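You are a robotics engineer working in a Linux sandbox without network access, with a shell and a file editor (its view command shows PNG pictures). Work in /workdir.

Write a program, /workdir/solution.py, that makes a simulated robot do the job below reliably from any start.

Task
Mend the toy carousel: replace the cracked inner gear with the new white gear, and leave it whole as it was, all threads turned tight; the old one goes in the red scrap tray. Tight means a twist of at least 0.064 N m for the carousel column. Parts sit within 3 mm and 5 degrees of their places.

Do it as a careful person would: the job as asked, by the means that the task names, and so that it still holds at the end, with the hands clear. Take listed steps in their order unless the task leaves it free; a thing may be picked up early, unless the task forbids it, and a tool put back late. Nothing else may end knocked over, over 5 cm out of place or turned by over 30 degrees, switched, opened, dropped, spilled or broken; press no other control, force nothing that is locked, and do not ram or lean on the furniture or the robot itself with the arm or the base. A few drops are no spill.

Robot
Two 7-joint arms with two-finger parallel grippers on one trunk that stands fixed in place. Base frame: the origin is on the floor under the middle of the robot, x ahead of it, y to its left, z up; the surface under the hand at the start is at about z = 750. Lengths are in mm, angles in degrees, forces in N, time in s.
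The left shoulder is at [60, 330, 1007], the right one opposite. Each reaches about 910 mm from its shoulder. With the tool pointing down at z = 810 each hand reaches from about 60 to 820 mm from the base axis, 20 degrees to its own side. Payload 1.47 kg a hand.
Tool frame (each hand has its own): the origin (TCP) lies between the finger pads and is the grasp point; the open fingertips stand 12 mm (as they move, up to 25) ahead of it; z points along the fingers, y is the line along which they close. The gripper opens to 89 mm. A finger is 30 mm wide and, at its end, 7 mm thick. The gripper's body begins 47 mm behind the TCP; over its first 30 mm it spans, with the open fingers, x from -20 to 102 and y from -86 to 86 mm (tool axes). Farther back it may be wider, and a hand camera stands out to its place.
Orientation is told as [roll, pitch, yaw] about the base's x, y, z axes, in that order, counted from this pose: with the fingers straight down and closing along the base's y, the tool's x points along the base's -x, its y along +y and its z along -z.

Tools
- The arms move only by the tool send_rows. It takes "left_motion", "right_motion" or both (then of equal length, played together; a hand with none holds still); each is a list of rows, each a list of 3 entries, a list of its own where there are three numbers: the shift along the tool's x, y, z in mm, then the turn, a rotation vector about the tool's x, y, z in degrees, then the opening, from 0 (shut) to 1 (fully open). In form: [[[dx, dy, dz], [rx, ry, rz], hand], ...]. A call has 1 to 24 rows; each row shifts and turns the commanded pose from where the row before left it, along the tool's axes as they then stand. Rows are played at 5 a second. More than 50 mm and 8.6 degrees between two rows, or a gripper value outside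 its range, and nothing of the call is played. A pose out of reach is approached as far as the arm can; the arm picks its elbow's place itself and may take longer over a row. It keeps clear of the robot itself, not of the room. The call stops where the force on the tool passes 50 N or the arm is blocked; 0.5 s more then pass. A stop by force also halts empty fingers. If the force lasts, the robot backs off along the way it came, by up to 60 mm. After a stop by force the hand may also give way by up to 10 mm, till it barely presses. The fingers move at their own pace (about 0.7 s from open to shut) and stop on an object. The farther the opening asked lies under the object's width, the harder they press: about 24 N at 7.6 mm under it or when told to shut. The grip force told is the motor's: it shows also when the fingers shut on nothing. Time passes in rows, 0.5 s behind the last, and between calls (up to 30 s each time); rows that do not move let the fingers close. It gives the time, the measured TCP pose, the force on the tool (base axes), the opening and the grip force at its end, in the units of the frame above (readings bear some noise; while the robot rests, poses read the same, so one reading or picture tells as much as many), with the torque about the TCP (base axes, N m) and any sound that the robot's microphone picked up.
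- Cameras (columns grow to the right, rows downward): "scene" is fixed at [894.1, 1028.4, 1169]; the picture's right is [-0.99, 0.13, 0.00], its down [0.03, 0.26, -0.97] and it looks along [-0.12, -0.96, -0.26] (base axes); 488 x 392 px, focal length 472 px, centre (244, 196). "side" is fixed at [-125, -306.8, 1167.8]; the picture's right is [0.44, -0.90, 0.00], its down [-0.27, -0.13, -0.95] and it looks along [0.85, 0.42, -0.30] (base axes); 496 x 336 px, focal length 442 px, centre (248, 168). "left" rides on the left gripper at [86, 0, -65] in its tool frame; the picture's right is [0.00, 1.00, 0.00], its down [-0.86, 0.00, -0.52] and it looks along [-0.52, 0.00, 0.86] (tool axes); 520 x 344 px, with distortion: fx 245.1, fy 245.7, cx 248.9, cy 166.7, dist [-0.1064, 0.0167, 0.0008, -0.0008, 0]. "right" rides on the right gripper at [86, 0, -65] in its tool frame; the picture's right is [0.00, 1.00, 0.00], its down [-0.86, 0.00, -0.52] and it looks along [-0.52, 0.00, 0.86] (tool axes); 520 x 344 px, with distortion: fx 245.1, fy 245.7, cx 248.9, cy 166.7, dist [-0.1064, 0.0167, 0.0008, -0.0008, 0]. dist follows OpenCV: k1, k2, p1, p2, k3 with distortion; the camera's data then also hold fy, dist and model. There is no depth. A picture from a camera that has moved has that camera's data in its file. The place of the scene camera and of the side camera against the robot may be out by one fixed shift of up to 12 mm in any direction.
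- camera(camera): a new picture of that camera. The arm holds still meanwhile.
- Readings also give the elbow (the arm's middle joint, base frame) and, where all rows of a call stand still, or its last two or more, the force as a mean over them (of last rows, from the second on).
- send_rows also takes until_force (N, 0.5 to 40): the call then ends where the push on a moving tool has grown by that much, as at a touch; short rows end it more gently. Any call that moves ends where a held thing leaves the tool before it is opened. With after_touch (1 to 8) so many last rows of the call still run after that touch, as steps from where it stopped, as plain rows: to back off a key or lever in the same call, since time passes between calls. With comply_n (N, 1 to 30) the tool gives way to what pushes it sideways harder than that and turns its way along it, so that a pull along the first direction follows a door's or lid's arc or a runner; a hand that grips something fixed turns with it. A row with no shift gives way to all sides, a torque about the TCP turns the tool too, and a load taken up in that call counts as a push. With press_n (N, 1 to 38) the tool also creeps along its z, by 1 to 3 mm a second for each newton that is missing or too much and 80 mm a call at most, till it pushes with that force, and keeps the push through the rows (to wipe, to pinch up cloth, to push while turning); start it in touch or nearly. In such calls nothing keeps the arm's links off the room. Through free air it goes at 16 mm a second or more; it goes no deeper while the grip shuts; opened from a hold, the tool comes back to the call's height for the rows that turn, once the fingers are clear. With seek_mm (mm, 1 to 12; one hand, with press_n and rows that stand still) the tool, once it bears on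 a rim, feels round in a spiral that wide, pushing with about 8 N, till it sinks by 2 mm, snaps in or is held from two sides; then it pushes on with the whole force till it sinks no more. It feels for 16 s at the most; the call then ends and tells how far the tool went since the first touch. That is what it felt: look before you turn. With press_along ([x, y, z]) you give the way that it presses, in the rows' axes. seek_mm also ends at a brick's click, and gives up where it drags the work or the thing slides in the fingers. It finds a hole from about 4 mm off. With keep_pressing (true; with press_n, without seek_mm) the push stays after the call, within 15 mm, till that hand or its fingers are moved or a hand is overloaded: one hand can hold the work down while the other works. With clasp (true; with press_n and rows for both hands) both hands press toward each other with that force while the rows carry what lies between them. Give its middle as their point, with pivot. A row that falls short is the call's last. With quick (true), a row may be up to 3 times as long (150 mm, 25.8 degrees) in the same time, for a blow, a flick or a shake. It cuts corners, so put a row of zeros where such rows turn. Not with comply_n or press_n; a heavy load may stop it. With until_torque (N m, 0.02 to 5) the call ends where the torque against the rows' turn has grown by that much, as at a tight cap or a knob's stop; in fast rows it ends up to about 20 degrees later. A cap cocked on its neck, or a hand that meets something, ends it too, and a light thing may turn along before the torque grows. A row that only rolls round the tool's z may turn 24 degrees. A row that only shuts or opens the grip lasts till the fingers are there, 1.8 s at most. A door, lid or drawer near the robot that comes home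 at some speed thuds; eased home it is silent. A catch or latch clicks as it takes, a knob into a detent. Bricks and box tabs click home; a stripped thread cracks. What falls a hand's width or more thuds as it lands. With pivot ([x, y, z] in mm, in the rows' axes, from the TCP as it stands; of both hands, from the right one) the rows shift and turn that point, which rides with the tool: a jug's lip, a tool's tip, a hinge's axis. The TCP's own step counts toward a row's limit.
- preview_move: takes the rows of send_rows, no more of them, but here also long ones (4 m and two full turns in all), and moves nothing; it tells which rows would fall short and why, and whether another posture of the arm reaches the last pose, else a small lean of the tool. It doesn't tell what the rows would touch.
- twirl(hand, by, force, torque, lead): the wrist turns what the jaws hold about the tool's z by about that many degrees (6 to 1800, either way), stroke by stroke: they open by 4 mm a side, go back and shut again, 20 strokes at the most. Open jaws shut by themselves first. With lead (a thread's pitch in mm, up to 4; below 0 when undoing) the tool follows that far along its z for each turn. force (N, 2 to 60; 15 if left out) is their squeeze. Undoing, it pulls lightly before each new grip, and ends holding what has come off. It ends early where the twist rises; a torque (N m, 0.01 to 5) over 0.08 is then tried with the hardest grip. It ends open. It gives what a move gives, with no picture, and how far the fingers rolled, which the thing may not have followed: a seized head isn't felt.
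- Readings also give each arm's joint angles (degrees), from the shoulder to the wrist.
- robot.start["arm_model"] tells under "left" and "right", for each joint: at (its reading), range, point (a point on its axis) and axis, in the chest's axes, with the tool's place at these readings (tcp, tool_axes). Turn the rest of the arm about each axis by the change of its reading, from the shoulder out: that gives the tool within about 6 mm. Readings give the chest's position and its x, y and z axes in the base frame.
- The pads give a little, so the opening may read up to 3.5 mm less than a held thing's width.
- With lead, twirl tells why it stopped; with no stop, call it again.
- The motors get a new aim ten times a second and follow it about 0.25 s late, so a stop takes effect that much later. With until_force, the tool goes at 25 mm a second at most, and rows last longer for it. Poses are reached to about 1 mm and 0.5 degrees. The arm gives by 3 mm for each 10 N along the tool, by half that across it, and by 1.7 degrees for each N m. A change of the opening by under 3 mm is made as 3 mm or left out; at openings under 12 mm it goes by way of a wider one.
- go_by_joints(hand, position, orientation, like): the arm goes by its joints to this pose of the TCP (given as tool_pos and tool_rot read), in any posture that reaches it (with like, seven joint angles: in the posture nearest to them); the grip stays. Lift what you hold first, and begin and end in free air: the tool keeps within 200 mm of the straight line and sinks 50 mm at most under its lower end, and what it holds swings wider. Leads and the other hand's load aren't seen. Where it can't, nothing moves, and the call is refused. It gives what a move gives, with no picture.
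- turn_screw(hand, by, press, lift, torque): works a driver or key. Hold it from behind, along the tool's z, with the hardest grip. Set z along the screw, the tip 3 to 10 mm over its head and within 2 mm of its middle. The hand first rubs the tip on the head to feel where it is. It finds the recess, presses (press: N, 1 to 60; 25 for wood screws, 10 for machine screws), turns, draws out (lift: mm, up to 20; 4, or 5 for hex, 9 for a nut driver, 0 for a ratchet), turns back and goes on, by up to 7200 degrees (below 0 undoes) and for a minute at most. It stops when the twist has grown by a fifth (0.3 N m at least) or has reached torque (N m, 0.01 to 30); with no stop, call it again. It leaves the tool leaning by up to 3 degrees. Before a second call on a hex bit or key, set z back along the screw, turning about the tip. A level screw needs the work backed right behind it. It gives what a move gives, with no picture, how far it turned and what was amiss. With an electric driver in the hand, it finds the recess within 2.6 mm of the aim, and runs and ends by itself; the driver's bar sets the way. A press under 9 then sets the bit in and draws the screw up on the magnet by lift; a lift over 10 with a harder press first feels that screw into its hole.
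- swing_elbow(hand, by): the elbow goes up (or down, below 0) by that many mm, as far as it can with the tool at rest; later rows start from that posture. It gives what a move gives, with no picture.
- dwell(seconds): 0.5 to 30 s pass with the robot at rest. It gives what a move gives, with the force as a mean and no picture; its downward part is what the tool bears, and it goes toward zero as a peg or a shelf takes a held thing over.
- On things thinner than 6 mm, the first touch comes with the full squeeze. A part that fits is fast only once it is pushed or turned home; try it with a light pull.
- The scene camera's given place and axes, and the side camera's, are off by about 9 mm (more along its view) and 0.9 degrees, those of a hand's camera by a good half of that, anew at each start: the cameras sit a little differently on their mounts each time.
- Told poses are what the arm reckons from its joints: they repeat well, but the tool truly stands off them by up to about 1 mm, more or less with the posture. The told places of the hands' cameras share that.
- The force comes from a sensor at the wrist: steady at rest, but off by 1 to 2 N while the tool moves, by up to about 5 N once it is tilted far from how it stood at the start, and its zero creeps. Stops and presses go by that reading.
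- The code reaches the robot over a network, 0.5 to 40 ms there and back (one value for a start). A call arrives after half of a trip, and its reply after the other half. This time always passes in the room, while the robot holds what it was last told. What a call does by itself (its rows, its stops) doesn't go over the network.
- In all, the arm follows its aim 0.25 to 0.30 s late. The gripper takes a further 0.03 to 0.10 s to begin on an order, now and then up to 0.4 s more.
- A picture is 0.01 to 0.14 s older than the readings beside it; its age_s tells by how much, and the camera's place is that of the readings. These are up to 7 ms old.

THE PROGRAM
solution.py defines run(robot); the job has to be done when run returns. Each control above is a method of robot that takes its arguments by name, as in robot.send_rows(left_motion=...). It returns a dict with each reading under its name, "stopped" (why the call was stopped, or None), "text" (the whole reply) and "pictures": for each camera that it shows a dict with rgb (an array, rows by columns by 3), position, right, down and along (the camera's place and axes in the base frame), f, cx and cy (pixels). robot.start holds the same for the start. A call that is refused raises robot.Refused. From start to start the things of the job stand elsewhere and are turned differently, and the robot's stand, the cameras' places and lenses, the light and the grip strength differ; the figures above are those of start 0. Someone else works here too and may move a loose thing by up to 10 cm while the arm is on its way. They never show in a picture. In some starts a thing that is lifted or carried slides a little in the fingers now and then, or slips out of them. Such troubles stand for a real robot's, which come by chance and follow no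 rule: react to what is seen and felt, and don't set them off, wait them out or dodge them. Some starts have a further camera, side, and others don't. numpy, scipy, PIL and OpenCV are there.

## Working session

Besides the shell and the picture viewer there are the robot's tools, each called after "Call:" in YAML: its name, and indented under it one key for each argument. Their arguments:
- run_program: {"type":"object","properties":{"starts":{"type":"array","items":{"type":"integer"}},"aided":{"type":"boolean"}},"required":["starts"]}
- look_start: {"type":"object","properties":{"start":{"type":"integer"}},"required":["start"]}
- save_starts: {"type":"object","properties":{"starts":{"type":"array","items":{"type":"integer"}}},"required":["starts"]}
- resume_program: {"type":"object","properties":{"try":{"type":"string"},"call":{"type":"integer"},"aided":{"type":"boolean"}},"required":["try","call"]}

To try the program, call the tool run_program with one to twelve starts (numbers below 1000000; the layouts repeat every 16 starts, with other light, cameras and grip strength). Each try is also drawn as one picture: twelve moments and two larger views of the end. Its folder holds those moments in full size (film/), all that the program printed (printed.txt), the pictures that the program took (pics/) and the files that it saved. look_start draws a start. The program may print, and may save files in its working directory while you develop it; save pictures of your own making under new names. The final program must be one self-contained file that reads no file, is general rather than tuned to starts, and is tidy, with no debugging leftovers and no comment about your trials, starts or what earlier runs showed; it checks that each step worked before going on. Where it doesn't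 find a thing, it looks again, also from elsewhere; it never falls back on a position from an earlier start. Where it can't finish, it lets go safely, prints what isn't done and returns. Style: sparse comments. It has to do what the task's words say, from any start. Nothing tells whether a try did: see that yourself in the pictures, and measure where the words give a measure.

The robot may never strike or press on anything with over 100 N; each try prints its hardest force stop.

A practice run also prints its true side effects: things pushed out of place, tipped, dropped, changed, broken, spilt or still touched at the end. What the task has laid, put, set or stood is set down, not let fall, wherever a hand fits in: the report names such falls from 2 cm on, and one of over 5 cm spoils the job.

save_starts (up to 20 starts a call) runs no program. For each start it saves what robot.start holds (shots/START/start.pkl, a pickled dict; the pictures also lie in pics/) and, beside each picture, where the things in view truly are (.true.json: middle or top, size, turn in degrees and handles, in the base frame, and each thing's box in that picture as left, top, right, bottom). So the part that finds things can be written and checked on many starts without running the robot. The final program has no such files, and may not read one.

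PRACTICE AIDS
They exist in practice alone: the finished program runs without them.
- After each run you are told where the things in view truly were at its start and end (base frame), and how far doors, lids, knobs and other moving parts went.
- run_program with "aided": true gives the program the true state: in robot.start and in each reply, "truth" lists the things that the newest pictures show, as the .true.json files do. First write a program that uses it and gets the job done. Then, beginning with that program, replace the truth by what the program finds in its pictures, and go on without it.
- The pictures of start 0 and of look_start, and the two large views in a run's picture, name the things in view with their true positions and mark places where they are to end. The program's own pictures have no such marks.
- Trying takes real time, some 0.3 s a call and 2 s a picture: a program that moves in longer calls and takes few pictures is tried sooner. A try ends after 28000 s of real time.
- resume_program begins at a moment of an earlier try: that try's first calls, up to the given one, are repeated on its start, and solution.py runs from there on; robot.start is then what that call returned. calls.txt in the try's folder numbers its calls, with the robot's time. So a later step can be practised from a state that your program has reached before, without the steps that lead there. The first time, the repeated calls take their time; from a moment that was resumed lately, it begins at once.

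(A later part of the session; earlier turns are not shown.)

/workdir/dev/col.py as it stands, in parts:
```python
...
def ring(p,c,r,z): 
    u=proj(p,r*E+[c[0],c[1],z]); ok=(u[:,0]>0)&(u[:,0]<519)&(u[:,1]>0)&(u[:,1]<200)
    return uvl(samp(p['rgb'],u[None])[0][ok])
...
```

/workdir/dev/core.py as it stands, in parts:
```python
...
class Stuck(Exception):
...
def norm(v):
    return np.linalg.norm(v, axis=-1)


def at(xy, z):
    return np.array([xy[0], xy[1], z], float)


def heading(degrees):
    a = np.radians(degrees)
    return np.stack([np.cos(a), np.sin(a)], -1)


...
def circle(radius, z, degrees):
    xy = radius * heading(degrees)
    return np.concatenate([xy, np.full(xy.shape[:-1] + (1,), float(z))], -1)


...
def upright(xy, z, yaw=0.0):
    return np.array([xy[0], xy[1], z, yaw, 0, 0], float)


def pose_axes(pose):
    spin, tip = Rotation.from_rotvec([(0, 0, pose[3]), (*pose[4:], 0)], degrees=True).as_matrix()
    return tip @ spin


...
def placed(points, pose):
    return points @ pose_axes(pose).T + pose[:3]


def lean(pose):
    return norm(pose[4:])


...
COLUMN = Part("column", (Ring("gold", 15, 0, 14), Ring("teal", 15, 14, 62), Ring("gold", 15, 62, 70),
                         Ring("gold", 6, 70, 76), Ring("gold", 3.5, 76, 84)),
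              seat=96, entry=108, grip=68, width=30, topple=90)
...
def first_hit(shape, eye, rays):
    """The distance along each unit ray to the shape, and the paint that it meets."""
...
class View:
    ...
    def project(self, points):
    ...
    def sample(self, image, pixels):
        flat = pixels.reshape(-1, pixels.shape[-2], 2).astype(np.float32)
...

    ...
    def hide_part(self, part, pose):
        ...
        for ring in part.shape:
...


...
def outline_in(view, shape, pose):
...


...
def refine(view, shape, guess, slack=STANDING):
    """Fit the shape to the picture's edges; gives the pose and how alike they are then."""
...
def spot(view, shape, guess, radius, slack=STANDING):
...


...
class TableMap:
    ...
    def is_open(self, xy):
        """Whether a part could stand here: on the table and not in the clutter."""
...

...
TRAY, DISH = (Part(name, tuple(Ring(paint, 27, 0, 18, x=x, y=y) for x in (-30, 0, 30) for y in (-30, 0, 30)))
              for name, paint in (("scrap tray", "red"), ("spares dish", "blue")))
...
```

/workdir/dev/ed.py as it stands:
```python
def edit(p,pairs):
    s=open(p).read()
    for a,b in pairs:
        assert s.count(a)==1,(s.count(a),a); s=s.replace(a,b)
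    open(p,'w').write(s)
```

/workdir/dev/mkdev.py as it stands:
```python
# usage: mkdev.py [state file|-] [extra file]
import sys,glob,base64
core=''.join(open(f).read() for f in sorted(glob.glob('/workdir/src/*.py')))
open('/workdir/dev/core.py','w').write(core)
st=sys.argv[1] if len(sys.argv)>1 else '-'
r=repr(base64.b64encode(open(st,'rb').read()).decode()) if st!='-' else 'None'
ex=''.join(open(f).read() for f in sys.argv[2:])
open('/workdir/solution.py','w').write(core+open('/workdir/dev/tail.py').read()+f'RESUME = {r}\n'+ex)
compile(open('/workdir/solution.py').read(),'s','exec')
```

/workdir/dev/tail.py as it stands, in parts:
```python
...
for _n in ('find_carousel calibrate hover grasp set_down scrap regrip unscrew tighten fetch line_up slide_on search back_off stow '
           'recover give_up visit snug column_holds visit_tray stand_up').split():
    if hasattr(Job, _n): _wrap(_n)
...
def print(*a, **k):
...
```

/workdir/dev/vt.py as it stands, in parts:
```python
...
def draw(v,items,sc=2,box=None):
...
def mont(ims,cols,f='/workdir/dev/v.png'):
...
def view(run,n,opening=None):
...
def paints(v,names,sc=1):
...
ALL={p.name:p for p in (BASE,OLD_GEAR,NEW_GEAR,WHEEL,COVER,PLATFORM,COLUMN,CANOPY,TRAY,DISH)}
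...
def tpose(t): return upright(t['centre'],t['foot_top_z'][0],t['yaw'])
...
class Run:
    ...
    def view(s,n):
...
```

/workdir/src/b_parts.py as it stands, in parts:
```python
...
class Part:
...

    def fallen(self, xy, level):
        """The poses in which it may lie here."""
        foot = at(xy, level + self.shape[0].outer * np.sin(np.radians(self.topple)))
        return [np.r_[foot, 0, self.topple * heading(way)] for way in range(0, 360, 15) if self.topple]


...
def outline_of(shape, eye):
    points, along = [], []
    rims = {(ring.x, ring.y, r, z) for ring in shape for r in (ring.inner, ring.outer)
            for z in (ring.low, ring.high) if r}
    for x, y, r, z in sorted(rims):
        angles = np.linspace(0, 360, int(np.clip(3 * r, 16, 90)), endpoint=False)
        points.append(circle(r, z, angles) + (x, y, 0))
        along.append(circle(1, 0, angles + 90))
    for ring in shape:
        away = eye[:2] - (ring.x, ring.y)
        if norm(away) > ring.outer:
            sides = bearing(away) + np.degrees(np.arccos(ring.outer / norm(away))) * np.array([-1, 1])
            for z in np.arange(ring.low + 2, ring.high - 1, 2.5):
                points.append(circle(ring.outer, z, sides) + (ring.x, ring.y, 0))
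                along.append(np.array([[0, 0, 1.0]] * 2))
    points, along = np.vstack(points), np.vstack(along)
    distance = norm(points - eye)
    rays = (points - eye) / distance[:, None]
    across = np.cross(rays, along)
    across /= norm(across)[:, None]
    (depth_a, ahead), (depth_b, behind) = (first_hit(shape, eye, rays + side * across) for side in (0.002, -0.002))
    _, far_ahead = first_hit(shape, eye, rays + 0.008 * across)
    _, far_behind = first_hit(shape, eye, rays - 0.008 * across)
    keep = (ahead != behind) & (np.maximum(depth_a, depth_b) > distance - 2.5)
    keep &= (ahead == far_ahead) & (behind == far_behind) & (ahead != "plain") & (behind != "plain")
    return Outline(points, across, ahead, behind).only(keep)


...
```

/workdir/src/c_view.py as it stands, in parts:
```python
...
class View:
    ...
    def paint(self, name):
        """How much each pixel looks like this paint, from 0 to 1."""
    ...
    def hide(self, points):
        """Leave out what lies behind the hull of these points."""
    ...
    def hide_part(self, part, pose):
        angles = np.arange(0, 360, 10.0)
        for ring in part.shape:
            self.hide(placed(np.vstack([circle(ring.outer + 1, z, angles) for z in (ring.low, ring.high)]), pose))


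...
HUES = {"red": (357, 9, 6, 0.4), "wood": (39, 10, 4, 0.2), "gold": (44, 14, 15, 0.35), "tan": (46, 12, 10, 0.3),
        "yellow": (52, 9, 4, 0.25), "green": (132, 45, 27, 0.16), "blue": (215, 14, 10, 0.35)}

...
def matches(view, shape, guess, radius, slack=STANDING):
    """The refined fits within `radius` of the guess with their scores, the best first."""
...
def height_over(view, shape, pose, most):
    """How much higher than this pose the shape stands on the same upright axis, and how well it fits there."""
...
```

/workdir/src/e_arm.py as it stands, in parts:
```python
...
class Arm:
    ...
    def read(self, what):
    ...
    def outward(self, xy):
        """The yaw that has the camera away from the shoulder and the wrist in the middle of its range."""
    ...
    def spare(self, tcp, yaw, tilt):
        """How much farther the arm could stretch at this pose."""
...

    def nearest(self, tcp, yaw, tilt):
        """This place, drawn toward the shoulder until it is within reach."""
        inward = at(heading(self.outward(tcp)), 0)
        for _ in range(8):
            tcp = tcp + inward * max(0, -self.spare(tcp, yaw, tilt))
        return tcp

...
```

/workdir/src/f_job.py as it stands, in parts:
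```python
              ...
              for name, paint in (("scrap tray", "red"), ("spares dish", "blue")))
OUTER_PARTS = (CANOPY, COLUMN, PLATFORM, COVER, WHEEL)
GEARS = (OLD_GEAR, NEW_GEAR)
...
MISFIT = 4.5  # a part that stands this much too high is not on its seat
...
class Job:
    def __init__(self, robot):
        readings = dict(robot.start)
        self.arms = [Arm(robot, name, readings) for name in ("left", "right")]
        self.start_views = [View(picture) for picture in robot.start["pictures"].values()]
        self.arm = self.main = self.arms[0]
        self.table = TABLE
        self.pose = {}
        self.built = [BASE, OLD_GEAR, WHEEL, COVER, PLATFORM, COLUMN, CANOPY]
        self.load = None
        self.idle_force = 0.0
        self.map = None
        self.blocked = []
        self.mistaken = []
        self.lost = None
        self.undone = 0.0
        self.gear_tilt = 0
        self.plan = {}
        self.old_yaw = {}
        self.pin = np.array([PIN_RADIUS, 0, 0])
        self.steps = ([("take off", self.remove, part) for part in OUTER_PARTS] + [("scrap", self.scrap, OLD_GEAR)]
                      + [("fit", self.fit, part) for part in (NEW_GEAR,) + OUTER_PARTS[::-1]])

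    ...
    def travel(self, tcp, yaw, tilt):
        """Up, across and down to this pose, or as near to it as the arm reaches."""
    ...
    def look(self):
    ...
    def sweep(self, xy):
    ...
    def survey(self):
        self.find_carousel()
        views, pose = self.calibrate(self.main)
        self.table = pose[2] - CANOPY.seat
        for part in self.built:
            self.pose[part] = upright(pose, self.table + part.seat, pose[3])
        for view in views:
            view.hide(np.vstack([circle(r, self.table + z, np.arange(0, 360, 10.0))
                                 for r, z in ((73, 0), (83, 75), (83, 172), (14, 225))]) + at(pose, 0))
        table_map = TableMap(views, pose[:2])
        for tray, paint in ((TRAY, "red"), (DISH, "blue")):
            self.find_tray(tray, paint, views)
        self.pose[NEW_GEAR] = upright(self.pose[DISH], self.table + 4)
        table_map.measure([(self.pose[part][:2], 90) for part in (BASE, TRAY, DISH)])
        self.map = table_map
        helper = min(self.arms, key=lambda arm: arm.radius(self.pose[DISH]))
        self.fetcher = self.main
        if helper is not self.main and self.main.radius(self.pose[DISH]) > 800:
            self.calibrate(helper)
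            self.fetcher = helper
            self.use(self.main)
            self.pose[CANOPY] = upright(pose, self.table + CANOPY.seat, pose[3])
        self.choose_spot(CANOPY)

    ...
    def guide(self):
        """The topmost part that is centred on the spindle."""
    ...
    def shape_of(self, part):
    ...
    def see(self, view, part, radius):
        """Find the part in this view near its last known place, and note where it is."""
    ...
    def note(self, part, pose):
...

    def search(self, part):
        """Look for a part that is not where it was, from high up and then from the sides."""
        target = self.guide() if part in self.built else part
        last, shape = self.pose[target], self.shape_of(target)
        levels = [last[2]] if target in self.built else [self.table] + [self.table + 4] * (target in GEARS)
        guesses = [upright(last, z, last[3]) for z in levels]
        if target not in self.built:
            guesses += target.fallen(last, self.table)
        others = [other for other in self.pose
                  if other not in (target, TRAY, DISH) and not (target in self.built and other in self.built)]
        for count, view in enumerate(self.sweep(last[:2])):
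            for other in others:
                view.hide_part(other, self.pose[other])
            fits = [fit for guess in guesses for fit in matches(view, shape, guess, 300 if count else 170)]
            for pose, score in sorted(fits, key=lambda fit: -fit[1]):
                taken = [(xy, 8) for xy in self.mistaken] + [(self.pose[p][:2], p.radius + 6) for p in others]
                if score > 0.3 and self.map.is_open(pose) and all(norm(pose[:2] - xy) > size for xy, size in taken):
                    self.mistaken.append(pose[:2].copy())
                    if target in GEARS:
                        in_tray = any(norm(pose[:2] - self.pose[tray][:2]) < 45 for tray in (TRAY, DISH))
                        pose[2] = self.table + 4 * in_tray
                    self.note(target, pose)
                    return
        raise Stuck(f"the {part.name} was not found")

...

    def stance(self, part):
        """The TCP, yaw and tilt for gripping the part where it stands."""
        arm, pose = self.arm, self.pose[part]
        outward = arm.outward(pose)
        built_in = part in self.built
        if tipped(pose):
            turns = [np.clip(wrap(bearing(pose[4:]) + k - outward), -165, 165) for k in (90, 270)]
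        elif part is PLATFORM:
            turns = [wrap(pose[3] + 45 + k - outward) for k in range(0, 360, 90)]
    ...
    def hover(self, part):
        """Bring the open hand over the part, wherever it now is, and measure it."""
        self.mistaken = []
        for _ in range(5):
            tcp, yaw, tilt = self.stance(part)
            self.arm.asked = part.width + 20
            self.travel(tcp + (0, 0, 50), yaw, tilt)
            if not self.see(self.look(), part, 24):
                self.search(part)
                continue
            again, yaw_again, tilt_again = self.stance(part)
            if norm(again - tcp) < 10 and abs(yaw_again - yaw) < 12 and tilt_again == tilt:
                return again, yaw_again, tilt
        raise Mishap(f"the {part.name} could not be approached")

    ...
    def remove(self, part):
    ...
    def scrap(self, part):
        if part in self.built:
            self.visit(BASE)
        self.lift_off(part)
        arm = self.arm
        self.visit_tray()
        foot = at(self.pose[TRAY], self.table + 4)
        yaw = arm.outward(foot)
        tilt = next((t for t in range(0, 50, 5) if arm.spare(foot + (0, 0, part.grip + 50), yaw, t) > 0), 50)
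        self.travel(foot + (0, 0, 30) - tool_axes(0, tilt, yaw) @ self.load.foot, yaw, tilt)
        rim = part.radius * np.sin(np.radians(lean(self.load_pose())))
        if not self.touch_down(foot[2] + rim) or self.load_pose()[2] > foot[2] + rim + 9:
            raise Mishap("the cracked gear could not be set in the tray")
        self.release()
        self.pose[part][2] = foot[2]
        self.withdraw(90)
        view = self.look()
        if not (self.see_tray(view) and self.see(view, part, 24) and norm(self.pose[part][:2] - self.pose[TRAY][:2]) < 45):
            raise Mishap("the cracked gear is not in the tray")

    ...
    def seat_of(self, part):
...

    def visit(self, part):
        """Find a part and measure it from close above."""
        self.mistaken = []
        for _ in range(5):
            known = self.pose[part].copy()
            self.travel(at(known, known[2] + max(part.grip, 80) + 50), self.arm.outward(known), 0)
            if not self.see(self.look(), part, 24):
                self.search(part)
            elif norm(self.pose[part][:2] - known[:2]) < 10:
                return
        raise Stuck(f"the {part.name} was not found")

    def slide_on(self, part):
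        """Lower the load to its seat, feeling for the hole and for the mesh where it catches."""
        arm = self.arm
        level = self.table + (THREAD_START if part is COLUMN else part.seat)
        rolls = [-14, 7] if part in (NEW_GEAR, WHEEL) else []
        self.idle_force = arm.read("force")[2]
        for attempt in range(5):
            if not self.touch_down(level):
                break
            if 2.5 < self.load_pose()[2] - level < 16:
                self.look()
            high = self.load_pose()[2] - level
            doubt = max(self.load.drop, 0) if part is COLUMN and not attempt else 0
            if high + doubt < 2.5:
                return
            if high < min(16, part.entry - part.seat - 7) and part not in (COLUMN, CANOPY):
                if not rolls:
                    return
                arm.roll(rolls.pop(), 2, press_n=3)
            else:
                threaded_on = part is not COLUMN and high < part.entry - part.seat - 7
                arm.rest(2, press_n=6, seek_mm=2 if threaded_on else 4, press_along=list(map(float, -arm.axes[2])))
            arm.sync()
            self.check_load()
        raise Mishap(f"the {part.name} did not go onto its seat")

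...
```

```bash
cd /workdir; cp runs/022_start49/state_343.bin runs/025_start49/; grep -v "matches" runs/025_start49/log.txt | grep -A3 " pic " | grep "pic\|spot" | sed -n 5,24p | cut -c1-120;  python - <<'E'
import sys; sys.path.insert(0,'dev')
from vt import *
r=Run('025_start49'); ns=list(r.R); print(ns)
mont([draw(r.view(n),[],sc=1) for n in (ns[4],ns[5],ns[8],ns[9],ns[18],ns[-1])],3)
E
```

```text
     spot gold r24 [505.4 700.6 749.8 142.5 0.0 0.0] score 0.63 0.1s
#384 pic left
#387 pic left
     spot gold r24 [422.1 535.3 749.9 0.0 0.0 0.0] score 0.03 0.1s
#391 pic left
#394 pic left
     spot gold r24 [465.8 669.8 749.9 0.0 0.0 0.0] score 0.14 0.1s
#398 pic left
#402 pic left
     spot gold r24 [454.3 660.3 765.4 0.0 -47.0 76.7] score 0.19 0.1s
#406 pic left
#409 pic left
     spot gold r24 [397.5 555.3 749.9 0.0 0.0 0.0] score 0.08 0.1s
#413 pic left
#416 pic left
     spot gold r24 [486.0 514.1 750.0 0.0 0.0 0.0] score 0.10 0.1s
#420 pic left
#426 pic left
     spot gold r24 [552.0 431.3 749.8 0.0 0.0 0.0] score 0.05 0.1s
#430 pic left
[349, 353, 367, 384, 387, 391, 394, 398, 402, 406, 409, 413, 416, 420, 426, 430, 434, 439, 443, 448, 452, 457, 461, 466, 473, 478]
```

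View /workdir/dev/v.png

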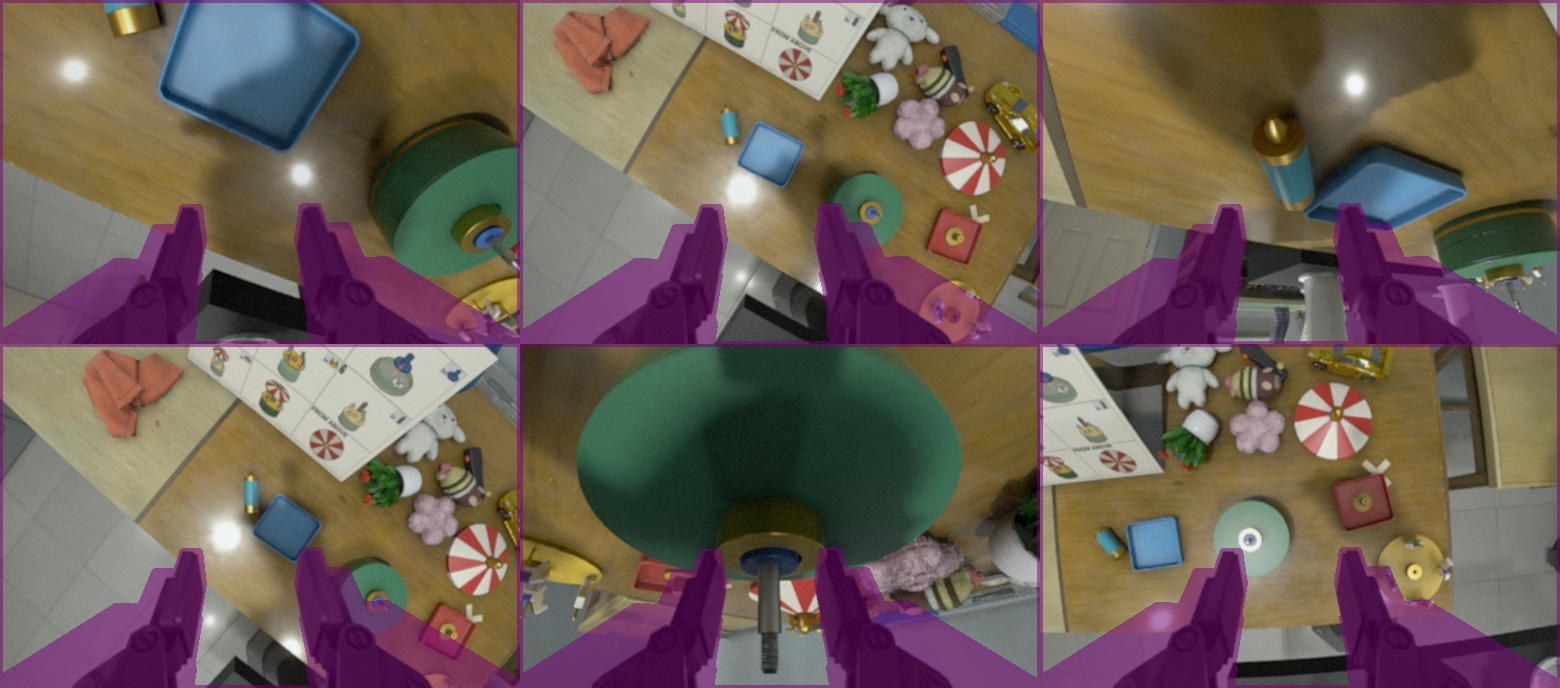

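```bash
cd /workdir; python dev/mkdev.py -; cat > dev/t7.py <<'E'
import sys; sys.path.insert(0,'dev')
from vt import *
rows=[]
for d in sorted(glob.glob('runs/02[12]_*')):
    r=Run(d[5:]); H=[]
    for n,(T,load) in r.T.items():
        if 'column' not in T or n not in r.R or n<35 or load=='column': continue
        pose=tpose(T['column']); 
        h,tcp,A,w=r.R[n]
        if norm(tcp[:2]-pose[:2])>250: continue
        v=r.view(n); eye=(v.eye-pose[:3])@pose_axes(pose)
        pts=np.vstack([circle(8,z,np.arange(0,360,45.)) for z in (18,24,30,36,42)])
        _,p=first_hit(COLUMN.shape,eye,(pts-eye)/norm(pts-eye)[:,None])
        px=v.project(placed(pts,pose)); ok=(p=='teal')&(v.sample(v.clear,px)>.9)
        if ok.sum()>8: H.append([np.median(v.sample(x,px)[ok]) for x in (v.hue,v.saturation,v.value)])
    H=np.array(H); print(d[5:],len(H),'hue',np.percentile(H[:,0],[10,50,90]).round(),'sat',np.percentile(H[:,1],[10,50,90]),'val',np.percentile(H[:,2],[10,50,90]).round())
E
python dev/t7.py
```

```text
021_start26 40 hue [ 54. 188. 189.] sat [0.23 0.47 0.58] val [ 51.  73. 138.]
021_start32 40 hue [163. 175. 185.] sat [0.29 0.43 0.5 ] val [35. 47. 62.]
021_start35 27 hue [123. 188. 189.] sat [0.21 0.48 0.5 ] val [ 66.  88. 126.]
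021_start36 41 hue [ 18. 180. 186.] sat [0.22 0.37 0.5 ] val [ 53. 102. 247.]
021_start38 35 hue [ 21. 181. 186.] sat [0.26 0.4  0.56] val [ 53.  85. 190.]
021_start39 27 hue [182. 187. 188.] sat [0.42 0.56 0.61] val [50. 55. 59.]
021_start40 41 hue [168. 181. 184.] sat [0.37 0.46 0.55] val [30. 42. 66.]
021_start41 42 hue [138. 166. 186.] sat [0.34 0.38 0.51] val [30. 39. 58.]
021_start43 36 hue [130. 163. 186.] sat [0.2  0.35 0.49] val [46. 52. 66.]
021_start44 28 hue [161. 183. 189.] sat [0.32 0.4  0.55] val [ 51.  58. 115.]
022_start39 38 hue [131. 184. 186.] sat [0.36 0.46 0.53] val [45. 56. 76.]
022_start49 35 hue [ 49. 172. 186.] sat [0.21 0.39 0.5 ] val [42. 60. 96.]
022_start50 41 hue [146. 183. 188.] sat [0.31 0.47 0.5 ] val [44. 65. 95.]
022_start53 43 hue [169. 186. 188.] sat [0.36 0.54 0.59] val [32. 43. 83.]
022_start55 43 hue [132. 173. 194.] sat [0.21 0.37 0.58] val [ 47.  55. 112.]
022_start58 44 hue [ 45. 180. 189.] sat [0.2  0.39 0.58] val [ 42.  73. 186.]
022_start60 39 hue [ 62. 183. 186.] sat [0.24 0.46 0.57] val [ 45.  57. 109.]
022_start61 39 hue [ 44. 175. 186.] sat [0.32 0.41 0.48] val [50. 64. 76.]
022_start62 28 hue [155. 183. 190.] sat [0.31 0.43 0.57] val [55. 70. 98.]
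022_start63 39 hue [164. 184. 187.] sat [0.34 0.49 0.59] val [43. 52. 64.]
022_start68 29 hue [  3. 177. 185.] sat [0.22 0.39 0.57] val [ 48.  78. 164.]
022_start70 69 hue [177. 183. 190.] sat [0.38 0.4  0.55] val [ 49.  53. 101.]
```

```bash
cd /workdir; cat > dev/t8.py <<'E'
import sys; sys.path.insert(0,'dev')
from vt import *
r=Run('025_start49'); P={ALL[k[1]]:v for k,v in r.st[0]['pose'].items()}
ims=[]
v=r.view(478)
for o,p in P.items():
    if o not in (COLUMN,TRAY,DISH): v.hide_part(o,p)
for g in (upright((504,306),750),):
    pose,sc=refine(v,COLUMN.shape,g); print(pose,sc,len(outline_in(v,COLUMN.shape,pose).points),v.eye)
    ims.append(draw(v,[(COLUMN.shape,pose)],3,(150,120,350,260)))
v=r.view(402)
t=r.T[402][0]['column']; print(t)
pose,sc=spot(v,COLUMN.shape,np.array([451,662,765,0,-47,76.7]),24); print(pose,sc)
g=np.array([453,660,765,0,*(90*heading(127))]); pose2,sc=spot(v,COLUMN.shape,g,24); print(pose2,sc)
ims.append(draw(v,[(COLUMN.shape,pose)],3,(150,90,350,230)));ims.append(draw(v,[(COLUMN.shape,pose2)],3,(150,90,350,230)))
mont(ims,3)
E
python dev/t8.py
```

```text
[504.5  306.39 750.     0.     0.     0.  ] 0.9602544 161 [ 527.48  300.66 1254.83]
{'name': 'carousel column', 'centre': [486.0, 685.0, 765.0], 'size': [30.0, 30.0, 84.0], 'yaw': 130.0, 'tilt': 90, 'foot_top_z': [747.0, 782.0]}
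[453.57 661.03 765.4    0.   -45.93  77.35] 0.19546251
[452.55 658.09 764.45   0.   -57.88  68.92] 0.52547395
```

View /workdir/dev/v.png

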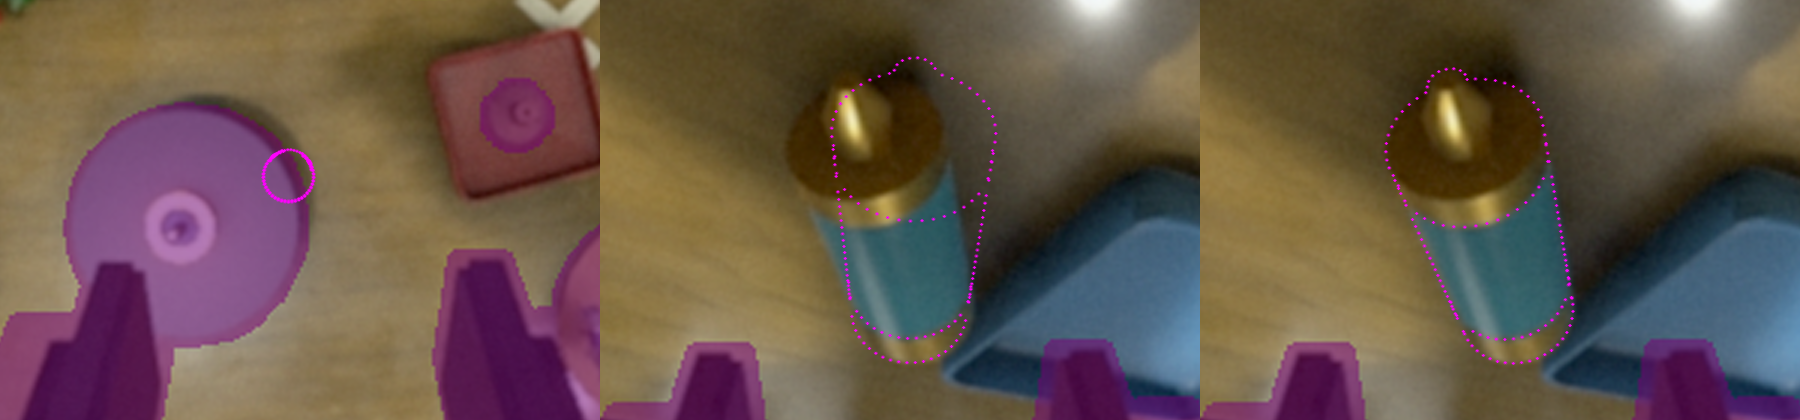

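```bash
cd /workdir; grep '^#4[5-9][0-9] t' runs/025_start49/log.txt | cut -c1-330 | sed 's/T\[.*\] w/w/; s/approached as far as the arm can//' | tail -22; python - <<'E'
import pickle,glob
s=pickle.load(open(sorted(glob.glob('/workdir/shots/*/start.pkl'))[0],'rb')); print(s['arm_model']['left']['range'])
E
```

```text
#463 t823 l7  p[497.1 354.5 1148.7] r[0.0 0.0 -177.1] F[0.3 -0.2 0.4] w50.0 f0.0  
#464 t825 l5  p[503.6 317.0 1148.9] r[0.1 30.8 178.1] F[1.0 -0.2 -0.9] w50.0 f0.1  
#465 t825 l1  p[503.7 316.5 1148.9] r[0.0 30.8 178.1] F[0.8 -0.4 -0.7] w50.0 f0.1  
#467 t846 l1  p[503.7 316.5 1148.9] r[0.0 30.8 178.1] F[1.1 -0.4 -0.7] w68.0 f0.1  
#468 t847 l1  p[503.4 317.5 1174.2] r[0.0 30.8 178.1] F[0.7 -0.4 -0.6] w68.0 f0.0  
#469 t847 l1  p[503.8 316.7 1199.8] r[0.0 30.8 178.1] F[1.0 -0.4 -0.7] w68.0 f0.1  
#470 t851 l17  p[498.0 354.7 891.4] r[0.0 0.0 -63.9] F[0.6 0.3 0.5] w50.0 f0.0  
#471 t853 l4  p[498.3 354.9 834.1] r[0.2 -25.1 -64.4] F[-0.5 -0.4 7.6] w50.8 f1.5  
#472 t853 l1  p[498.3 354.9 834.0] r[0.1 -25.1 -64.3] F[-1.8 -0.9 8.2] w50.8 f1.5  
#474 t856 l8  p[497.7 354.4 1148.9] r[0.2 0.1 -64.1] F[0.6 -0.1 0.0] w50.0 f0.2  
#475 t857 l6  p[498.2 354.8 1148.4] r[0.2 0.1 -176.9] F[0.4 0.1 0.2] w50.0 f0.1  
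#476 t859 l5  p[484.2 302.7 1148.9] r[-0.1 30.8 176.5] F[1.2 -0.1 -0.8] w50.0 f0.1  
#477 t860 l1  p[484.4 302.2 1149.1] r[-0.1 30.7 176.4] F[0.9 -0.3 -1.0] w50.0 f0.1  
#479 t883 l14  p[495.5 352.0 890.7] r[0.0 0.1 -83.9] F[0.5 0.3 0.4] w50.0 f0.0  
#480 t884 l4  p[496.7 355.4 846.2] r[-1.2 -25.3 -83.5] F[-6.4 -0.1 35.4] w53.6 f9.1  
#481 t886 l1  p[498.0 356.1 847.2] r[-1.3 -25.3 -83.5] F[0.3 0.8 0.4] w71.6 f0.1  
#482 t887 l1  p[495.4 352.3 856.1] r[1.3 -25.2 -84.6] F[0.7 0.9 0.2] w71.6 f0.0  
#483 t888 l1  p[495.3 352.2 856.1] r[1.3 -25.2 -84.5] F[0.6 0.7 0.3] w88.4 f0.0  
#484 t889 l1  p[494.7 351.7 880.7] r[0.1 -25.1 -84.4] F[0.3 0.6 0.5] w88.4 f0.0  
#485 t889 l1  p[494.7 352.0 906.3] r[0.1 -25.0 -84.5] F[0.5 0.5 0.3] w88.4 f0.0  
#486 t891 l4  p[495.3 352.3 891.2] r[-0.2 0.2 -83.9] F[0.2 0.0 0.4] w50.8 f0.1  
#487 t892 l4  p[496.4 355.8 846.5] r[-1.3 -25.3 -83.5] F[-6.1 -0.4 35.5] w54.0 f8.9  
[[-175.0, 175.0], [-116.0, 118.0], [-175.0, 175.0], [-3.0, 181.0], [-175.0, 175.0], [-95.0, 178.0], [-175.0, 175.0]]
```

```bash
cd /workdir; PYTHONPATH=dev python - <<'E'
from ed import edit
s=open('src/f_job.py').read()
a=s.index('    def search(self, part):'); b=s.index('    def stance(self, part):')
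s=s[:a]+'''    def guesses(self, part, xy):
        """The poses that the part may have with its middle over this place."""
        if part in self.built:
            return [upright(xy, *self.pose[part][2:4])]
        in_tray = any(norm(xy[:2] - self.pose[tray][:2]) < 45 for tray in (TRAY, DISH))
        level = self.table + TRAY_FLOOR * in_tray
        return [upright(xy, level, self.pose[part][3])] + part.fallen(xy, level)

    def inspect(self, part):
        """Measure a part from close above its supposed place; tells whether it is there."""
        for _ in range(4):
            known = part.middle(self.pose[part])
            tcp, yaw = at(known, self.pose[part][2] + max(part.grip, 80) + 50), self.arm.outward(known)
            self.travel(tcp, yaw, self.arm.least_tilt(tcp, yaw))
            view = self.look()
            if part.topple and part not in self.built:
                fits = [spot(view, part.shape, guess, 24) for guess in self.guesses(part, known)]
                self.pose[part] = max(fits, key=lambda fit: fit[1])[0]
            if not self.see(view, part, 24):
                return False
            if norm(part.middle(self.pose[part]) - known) < 20:
                return True
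        return False

    def search(self, part):
        """Look from high up for a part that is not where it was, and inspect what looks like it."""
        target = self.guide() if part in self.built else part
        last, shape = self.pose[target].copy(), self.shape_of(target)
        others = [other for other in self.pose
                  if other is not target and not (target in self.built and other in self.built)
                  and not (target in GEARS and other in (TRAY, DISH))]
        taken = [(self.pose[other][:2], other.radius + 6) for other in others]
        for count, view in enumerate(self.sweep(last[:2])):
            for other in others:
                view.hide_part(other, self.pose[other])
            fits = [fit for guess in self.guesses(target, last)
                    for fit in matches(view, shape, guess, 300 if count else 170)]
            tries = 0
            for pose, score in sorted(fits, key=lambda fit: -fit[1]):
                xy = target.middle(pose)[:2]
                if tries < 3 and score > 0.3 and self.map.is_open(xy) and all(norm(xy - p) > r for p, r in taken):
                    self.note(target, self.guesses(target, xy)[0])
                    if self.inspect(target):
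                        return
                    taken.append((xy, 15))
                    tries += 1
        self.note(target, last)
        raise Stuck(f"the {part.name} was not found")

    def visit(self, part):
        if not self.inspect(part):
            self.search(part)

    def recover(self, part):
        """Find out where a part has got to that left the fingers: onto its seat or onto the table."""
        if part in self.built:
            self.built.remove(part)
        seat = upright(self.seat_of(part), self.table + part.seat, self.pose[part][3])
        if norm(self.pose[part][:2] - seat[:2]) < 60:
            self.travel(at(seat, self.table + part.entry + part.height + 40), self.arm.outward(seat), 0)
            high, score = height_over(self.look(), part.shape, seat, part.entry - part.seat)
            if score > 0.4:
                self.pose[part] = seat + (0, 0, high * (high > MISFIT), 0, 0, 0)
                self.built.append(part)
                return
        self.search(part)

'''+s[b:]
a=s.index('    def visit(self, part):\n        """Find a part'); b=s.index('    def slide_on(self, part):')
s=s[:a]+s[b:]
open('src/f_job.py','w').write(s)
edit('src/f_job.py',[
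("        self.mistaken = []\n        self.lost = None","        self.lost = None"),
("        self.mistaken = []\n        for _ in range(5):\n            tcp, yaw","        for _ in range(5):\n            tcp, yaw"),
("upright(self.pose[DISH], self.table + 4)","upright(self.pose[DISH], self.table + TRAY_FLOOR)"),
("foot = at(self.pose[TRAY], self.table + 4)","foot = at(self.pose[TRAY], self.table + TRAY_FLOOR)"),
("        tilt = next((t for t in range(0, 50, 5) if arm.spare(foot + (0, 0, part.grip + 50), yaw, t) > 0), 50)\n","        tilt = arm.least_tilt(foot + (0, 0, part.grip + 50), yaw)\n"),
("OUTER_PARTS = (","TRAY_FLOOR = 4.0\nOUTER_PARTS = ("),
])
edit('src/e_arm.py',[('''    def nearest(self, tcp''','''    def least_tilt(self, tcp, yaw):
        return next((tilt for tilt in range(0, 50, 5) if self.spare(tcp, yaw, tilt) > 0), 50)

    def nearest(self, tcp''')])
edit('src/b_parts.py',[('''    def fallen(self, xy, level):
        """The poses in which it may lie here."""
        foot = at(xy, level + self.shape[0].outer * np.sin(np.radians(self.topple)))
        return [np.r_[foot, 0, self.topple * heading(way)] for way in range(0, 360, 15) if self.topple]
''','''    def middle(self, pose):
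        return placed(np.array([0, 0, self.height / 2]), pose)

    def fallen(self, xy, level):
        """The poses in which it may lie with its middle over this place."""
        slant = np.sin(np.radians(self.topple))
        return [np.r_[xy[:2] - self.height / 2 * slant * heading(way), level + self.shape[0].outer * slant,
                      0, self.topple * heading(way + 90)] for way in range(0, 360, 12) if self.topple]
'''),
('''            for z in np.arange(ring.low + 2, ring.high - 1, 2.5):''','''            for z in np.arange(ring.low + 2, ring.high - 1, max(2.5, 1.2 * norm(eye) / norm(away))):''')])
edit('src/c_view.py',[('''            self.hide(placed(np.vstack([circle(ring.outer + 1, z, angles) for z in (ring.low, ring.high)]), pose))''',
'''            rims = np.vstack([circle(ring.outer + 1, z, angles) for z in (ring.low, ring.high)])
            self.hide(placed(rims + (ring.x, ring.y, 0), pose))''')])
E
sed -i "s/recover give_up visit/recover give_up inspect visit/" dev/tail.py
python dev/mkdev.py -; cat > dev/t8.py <<'E'
import sys; sys.path.insert(0,'dev')
from vt import *
r=Run('025_start49'); P={ALL[k[1]]:v for k,v in r.st[0]['pose'].items()}
for n in (384,391,398,406,420,478):
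    v=r.view(n)
    for o,p in P.items():
        if o is not COLUMN: v.hide_part(o,p)
    xy=np.array([453,657.]); t=time.time()
    fits=[f for g in [upright(xy,750)]+COLUMN.fallen(xy,750) for f in matches(v,COLUMN.shape,g,170)]
    fits.sort(key=lambda f:-f[1]); print(n,f'{time.time()-t:.1f}s',[(COLUMN.middle(p)[:2].round().tolist(),int(lean(p)),round(float(s),2)) for p,s in fits[:8]])
E
python dev/t8.py
```

```text
384 43.7s [([487.0, 685.0], 89, 0.54), ([484.0, 688.0], 89, 0.52), ([484.0, 689.0], 89, 0.5), ([469.0, 650.0], 0, 0.5), ([484.0, 689.0], 90, 0.49), ([484.0, 689.0], 90, 0.48), ([484.0, 689.0], 90, 0.44), ([523.0, 548.0], 89, 0.43)]
391 38.3s [([515.0, 528.0], 0, 0.6), ([454.0, 649.0], 0, 0.51), ([486.0, 685.0], 89, 0.37), ([487.0, 684.0], 90, 0.36), ([482.0, 677.0], 89, 0.36), ([509.0, 548.0], 90, 0.32), ([484.0, 688.0], 90, 0.31), ([497.0, 660.0], 90, 0.31)]
398 36.7s [([486.0, 686.0], 89, 0.58), ([488.0, 683.0], 90, 0.53), ([485.0, 688.0], 90, 0.52), ([485.0, 688.0], 90, 0.52), ([470.0, 650.0], 0, 0.5), ([485.0, 687.0], 89, 0.48), ([484.0, 688.0], 89, 0.46), ([487.0, 684.0], 90, 0.44)]
406 37.5s [([485.0, 688.0], 90, 0.53), ([485.0, 688.0], 89, 0.53), ([485.0, 688.0], 89, 0.53), ([485.0, 688.0], 89, 0.53), ([486.0, 686.0], 89, 0.5), ([439.0, 633.0], 90, 0.49), ([484.0, 688.0], 90, 0.42), ([490.0, 683.0], 90, 0.39)]
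420 35.0s [([448.0, 634.0], 0, 0.7), ([488.0, 682.0], 90, 0.53), ([488.0, 682.0], 90, 0.5), ([486.0, 688.0], 90, 0.48), ([490.0, 679.0], 89, 0.46), ([501.0, 540.0], 90, 0.37), ([483.0, 689.0], 90, 0.35), ([503.0, 540.0], 90, 0.35)]
478 30.9s [([511.0, 602.0], 90, 0.37), ([459.0, 634.0], 90, 0.35), ([484.0, 685.0], 90, 0.33), ([477.0, 642.0], 90, 0.31), ([525.0, 618.0], 89, 0.31), ([457.0, 635.0], 90, 0.31), ([525.0, 619.0], 90, 0.3), ([525.0, 618.0], 89, 0.29)]
```

```bash
cd /workdir; PYTHONPATH=dev python - <<'E'
from ed import edit
edit('src/c_view.py',[('''"blue": (215, 14, 10, 0.35)}''','''"blue": (215, 14, 10, 0.35),
        "pure teal": (185, 11, 9, 0.3)}''')])
edit('src/f_job.py',[('''            fits = [fit for guess in self.guesses(target, last)
''','''            # from afar the column's own colour shows, not what it mirrors
            view.paints["teal"] = view.paint("pure teal")
            fits = [fit for guess in self.guesses(target, last)[::2]
''')])
E
python dev/mkdev.py -; sed -i 's/    xy=np.array(\[453,657.\]); t=time.time()/    xy=np.array([453,657.]); t=time.time(); v.paints["teal"]=v.paint("pure teal")/; s/for g in \[upright(xy,750)\]+COLUMN.fallen(xy,750) for/for g in ([upright(xy,750)]+COLUMN.fallen(xy,750))[::2] for/' dev/t8.py; python dev/t8.py
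cat > dev/t9.py <<'E'
import sys; sys.path.insert(0,'dev')
from vt import *
# standing column in high views
for d in sorted(glob.glob('runs/02[12]_*'))+sorted(glob.glob('runs/020_*'))+sorted(glob.glob('runs/019_*')):
    try: r=Run(d[5:])
    except Exception: continue
    for n,(T,load) in r.T.items():
        if 'column' in T and n in r.R and r.R[n][1][2]>1100 and T['column']['centre'][2]<800:
            v=r.view(n); p=tpose(T['column']); out=[]
            for strict in (0,1):
                if strict: v.paints['teal']=v.paint('pure teal')
                f=matches(v,COLUMN.shape,p+[12,-17,0,0,0,0],100); out.append([(int(norm(q[:2]-p[:2])),round(float(s),2)) for q,s in f[:3]])
            print(d[5:],n,int(norm(v.eye[:2]-p[:2])),*out)
E
python dev/t9.py
```

```text
384 19.2s [([487.0, 685.0], 90, 0.54), ([469.0, 650.0], 0, 0.5), ([484.0, 689.0], 89, 0.49), ([484.0, 689.0], 90, 0.48), ([483.0, 689.0], 90, 0.36), ([518.0, 533.0], 90, 0.3), ([495.0, 666.0], 90, 0.29), ([494.0, 741.0], 90, 0.29)]
391 17.4s [([515.0, 528.0], 0, 0.6), ([454.0, 649.0], 0, 0.51), ([486.0, 685.0], 90, 0.36), ([509.0, 548.0], 90, 0.32), ([484.0, 688.0], 90, 0.3), ([480.0, 679.0], 89, 0.3), ([493.0, 503.0], 90, 0.24), ([477.0, 633.0], 90, 0.24)]
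398 17.4s [([485.0, 688.0], 90, 0.52), ([470.0, 650.0], 0, 0.5), ([485.0, 688.0], 90, 0.47), ([487.0, 684.0], 90, 0.46), ([484.0, 688.0], 90, 0.39), ([478.0, 508.0], 0, 0.39), ([478.0, 508.0], 0, 0.38), ([489.0, 683.0], 90, 0.36)]
406 16.7s [([485.0, 688.0], 90, 0.54), ([485.0, 688.0], 90, 0.53), ([484.0, 688.0], 89, 0.46), ([440.0, 632.0], 90, 0.36), ([429.0, 625.0], 89, 0.35), ([429.0, 625.0], 89, 0.34), ([495.0, 658.0], 89, 0.33), ([471.0, 507.0], 90, 0.32)]
420 15.6s [([448.0, 634.0], 0, 0.7), ([488.0, 682.0], 90, 0.55), ([485.0, 687.0], 90, 0.38), ([491.0, 536.0], 89, 0.36), ([482.0, 676.0], 89, 0.35), ([520.0, 539.0], 90, 0.34), ([499.0, 658.0], 90, 0.33), ([486.0, 643.0], 90, 0.3)]
478 16.6s [([511.0, 602.0], 90, 0.37), ([458.0, 634.0], 90, 0.31), ([489.0, 677.0], 89, 0.3), ([525.0, 618.0], 89, 0.29), ([528.0, 645.0], 89, 0.29), ([481.0, 676.0], 89, 0.29), ([485.0, 686.0], 90, 0.25), ([487.0, 683.0], 90, 0.25)]
021_start36 347 376 [(143, 0.01)] [(143, -0.03)]
020_start45 307 199 [(42, 0.19), (42, 0.15), (129, 0.13)] [(42, 0.22), (42, 0.15), (111, 0.11)]
019_start21 281 99 [(0, 0.62), (98, 0.47)] [(0, 0.57), (98, 0.49)]
019_start21 291 99 [(0, 0.57), (98, 0.41)] [(0, 0.52), (98, 0.43)]
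019_start21 326 98 [(0, 0.62), (91, 0.43)] [(0, 0.58), (91, 0.43)]
019_start21 336 99 [(0, 0.63), (95, 0.52)] [(0, 0.59), (93, 0.5)]
019_start21 373 99 [(97, 0.49), (0, 0.47), (85, 0.43)] [(97, 0.48), (85, 0.44), (0, 0.44)]
019_start21 383 100 [(0, 0.67)] [(0, 0.62), (86, 0.48)]
019_start21 420 99 [(0, 0.52), (93, 0.33)] [(0, 0.48), (93, 0.33)]
019_start21 430 99 [(0, 0.65), (96, 0.34)] [(0, 0.6), (96, 0.34)]
019_start21 466 99 [(0, 0.63), (93, 0.31)] [(0, 0.58), (93, 0.31)]
019_start21 476 100 [(0, 0.56), (109, 0.29), (116, -0.06)] [(0, 0.51), (109, 0.29), (116, -0.06)]
```

```bash
cd /workdir && ls && wc -l src/*.py && ls runs | tail -20 && cat dev/x_c.py && cat dev/x_tip.py
```

```text
dev
pics
runs
shots
solution.py
src
start0
   85 src/a_head.py
  155 src/b_parts.py
  248 src/c_view.py
  113 src/d_scene.py
  154 src/e_arm.py
  861 src/f_job.py
 1616 total
021_start39
021_start40
021_start41
021_start43
021_start44
022_start39
022_start49
022_start50
022_start53
022_start55
022_start58
022_start60
022_start61
022_start62
022_start63
022_start68
022_start70
023_start49
024_start49
025_start49
PLACE = (505, 700)
CASES = [(COLUMN, 0, 1), (COLUMN, 80, 1), (COLUMN, 160, -1), (COLUMN, -120, -1)]
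def lay(job, part, turn, r):
    """put the part down tipped"""
    arm = job.arm
    t0, t1 = (0, 30) if part is WHEEL else (-25, 65)
    if part is COLUMN: t0, t1 = 65, -25
    job.lift_off(part)
    if job.load.tilt != t0:
        job.load.tilt0 = job.load.tilt
        xy = np.array(PLACE); job.carry(at(xy, job.table + 28), arm.outward(xy)); job.touch_down(job.table); job.release(); job.pose[part][2] = job.table; job.withdraw()
        job.see(job.look(), part, 24); pose = job.pose[part]; yaw = arm.outward(pose)
        tcp = grip_point(part, pose, yaw, t0); arm.asked = part.width + 20
        job.travel(tcp + (0, 0, 50), yaw, t0); job.go(tcp, step=10); job.close_on(part, yaw, t0)
        job.go(arm.aim + (0, 0, 30))
    xy = np.array(PLACE)
    job.travel(at(xy, job.table + 90), arm.outward(xy) + turn, t1)
    job.go(at(arm.aim, job.table + 65)); job.lower(job.table + 5)
    p = job.load_pose(); job.load = None; arm.grip(part.width + 18); job.withdraw()
    L('LAID', f1(p)); job.pose[part] = upright(p, job.table)
def EXPERIMENT(robot):
    job = Job(robot)
    for part, turn, sign in CASES:
        L('=== case', part.name, turn, sign)
        lay(job, part, turn, sign)
        job.lost = part
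        job.insist = lambda *a: _insist(job, *a)
        job.insist(job.remove, part)
        L('DONE', f1(job.pose[part]))
```

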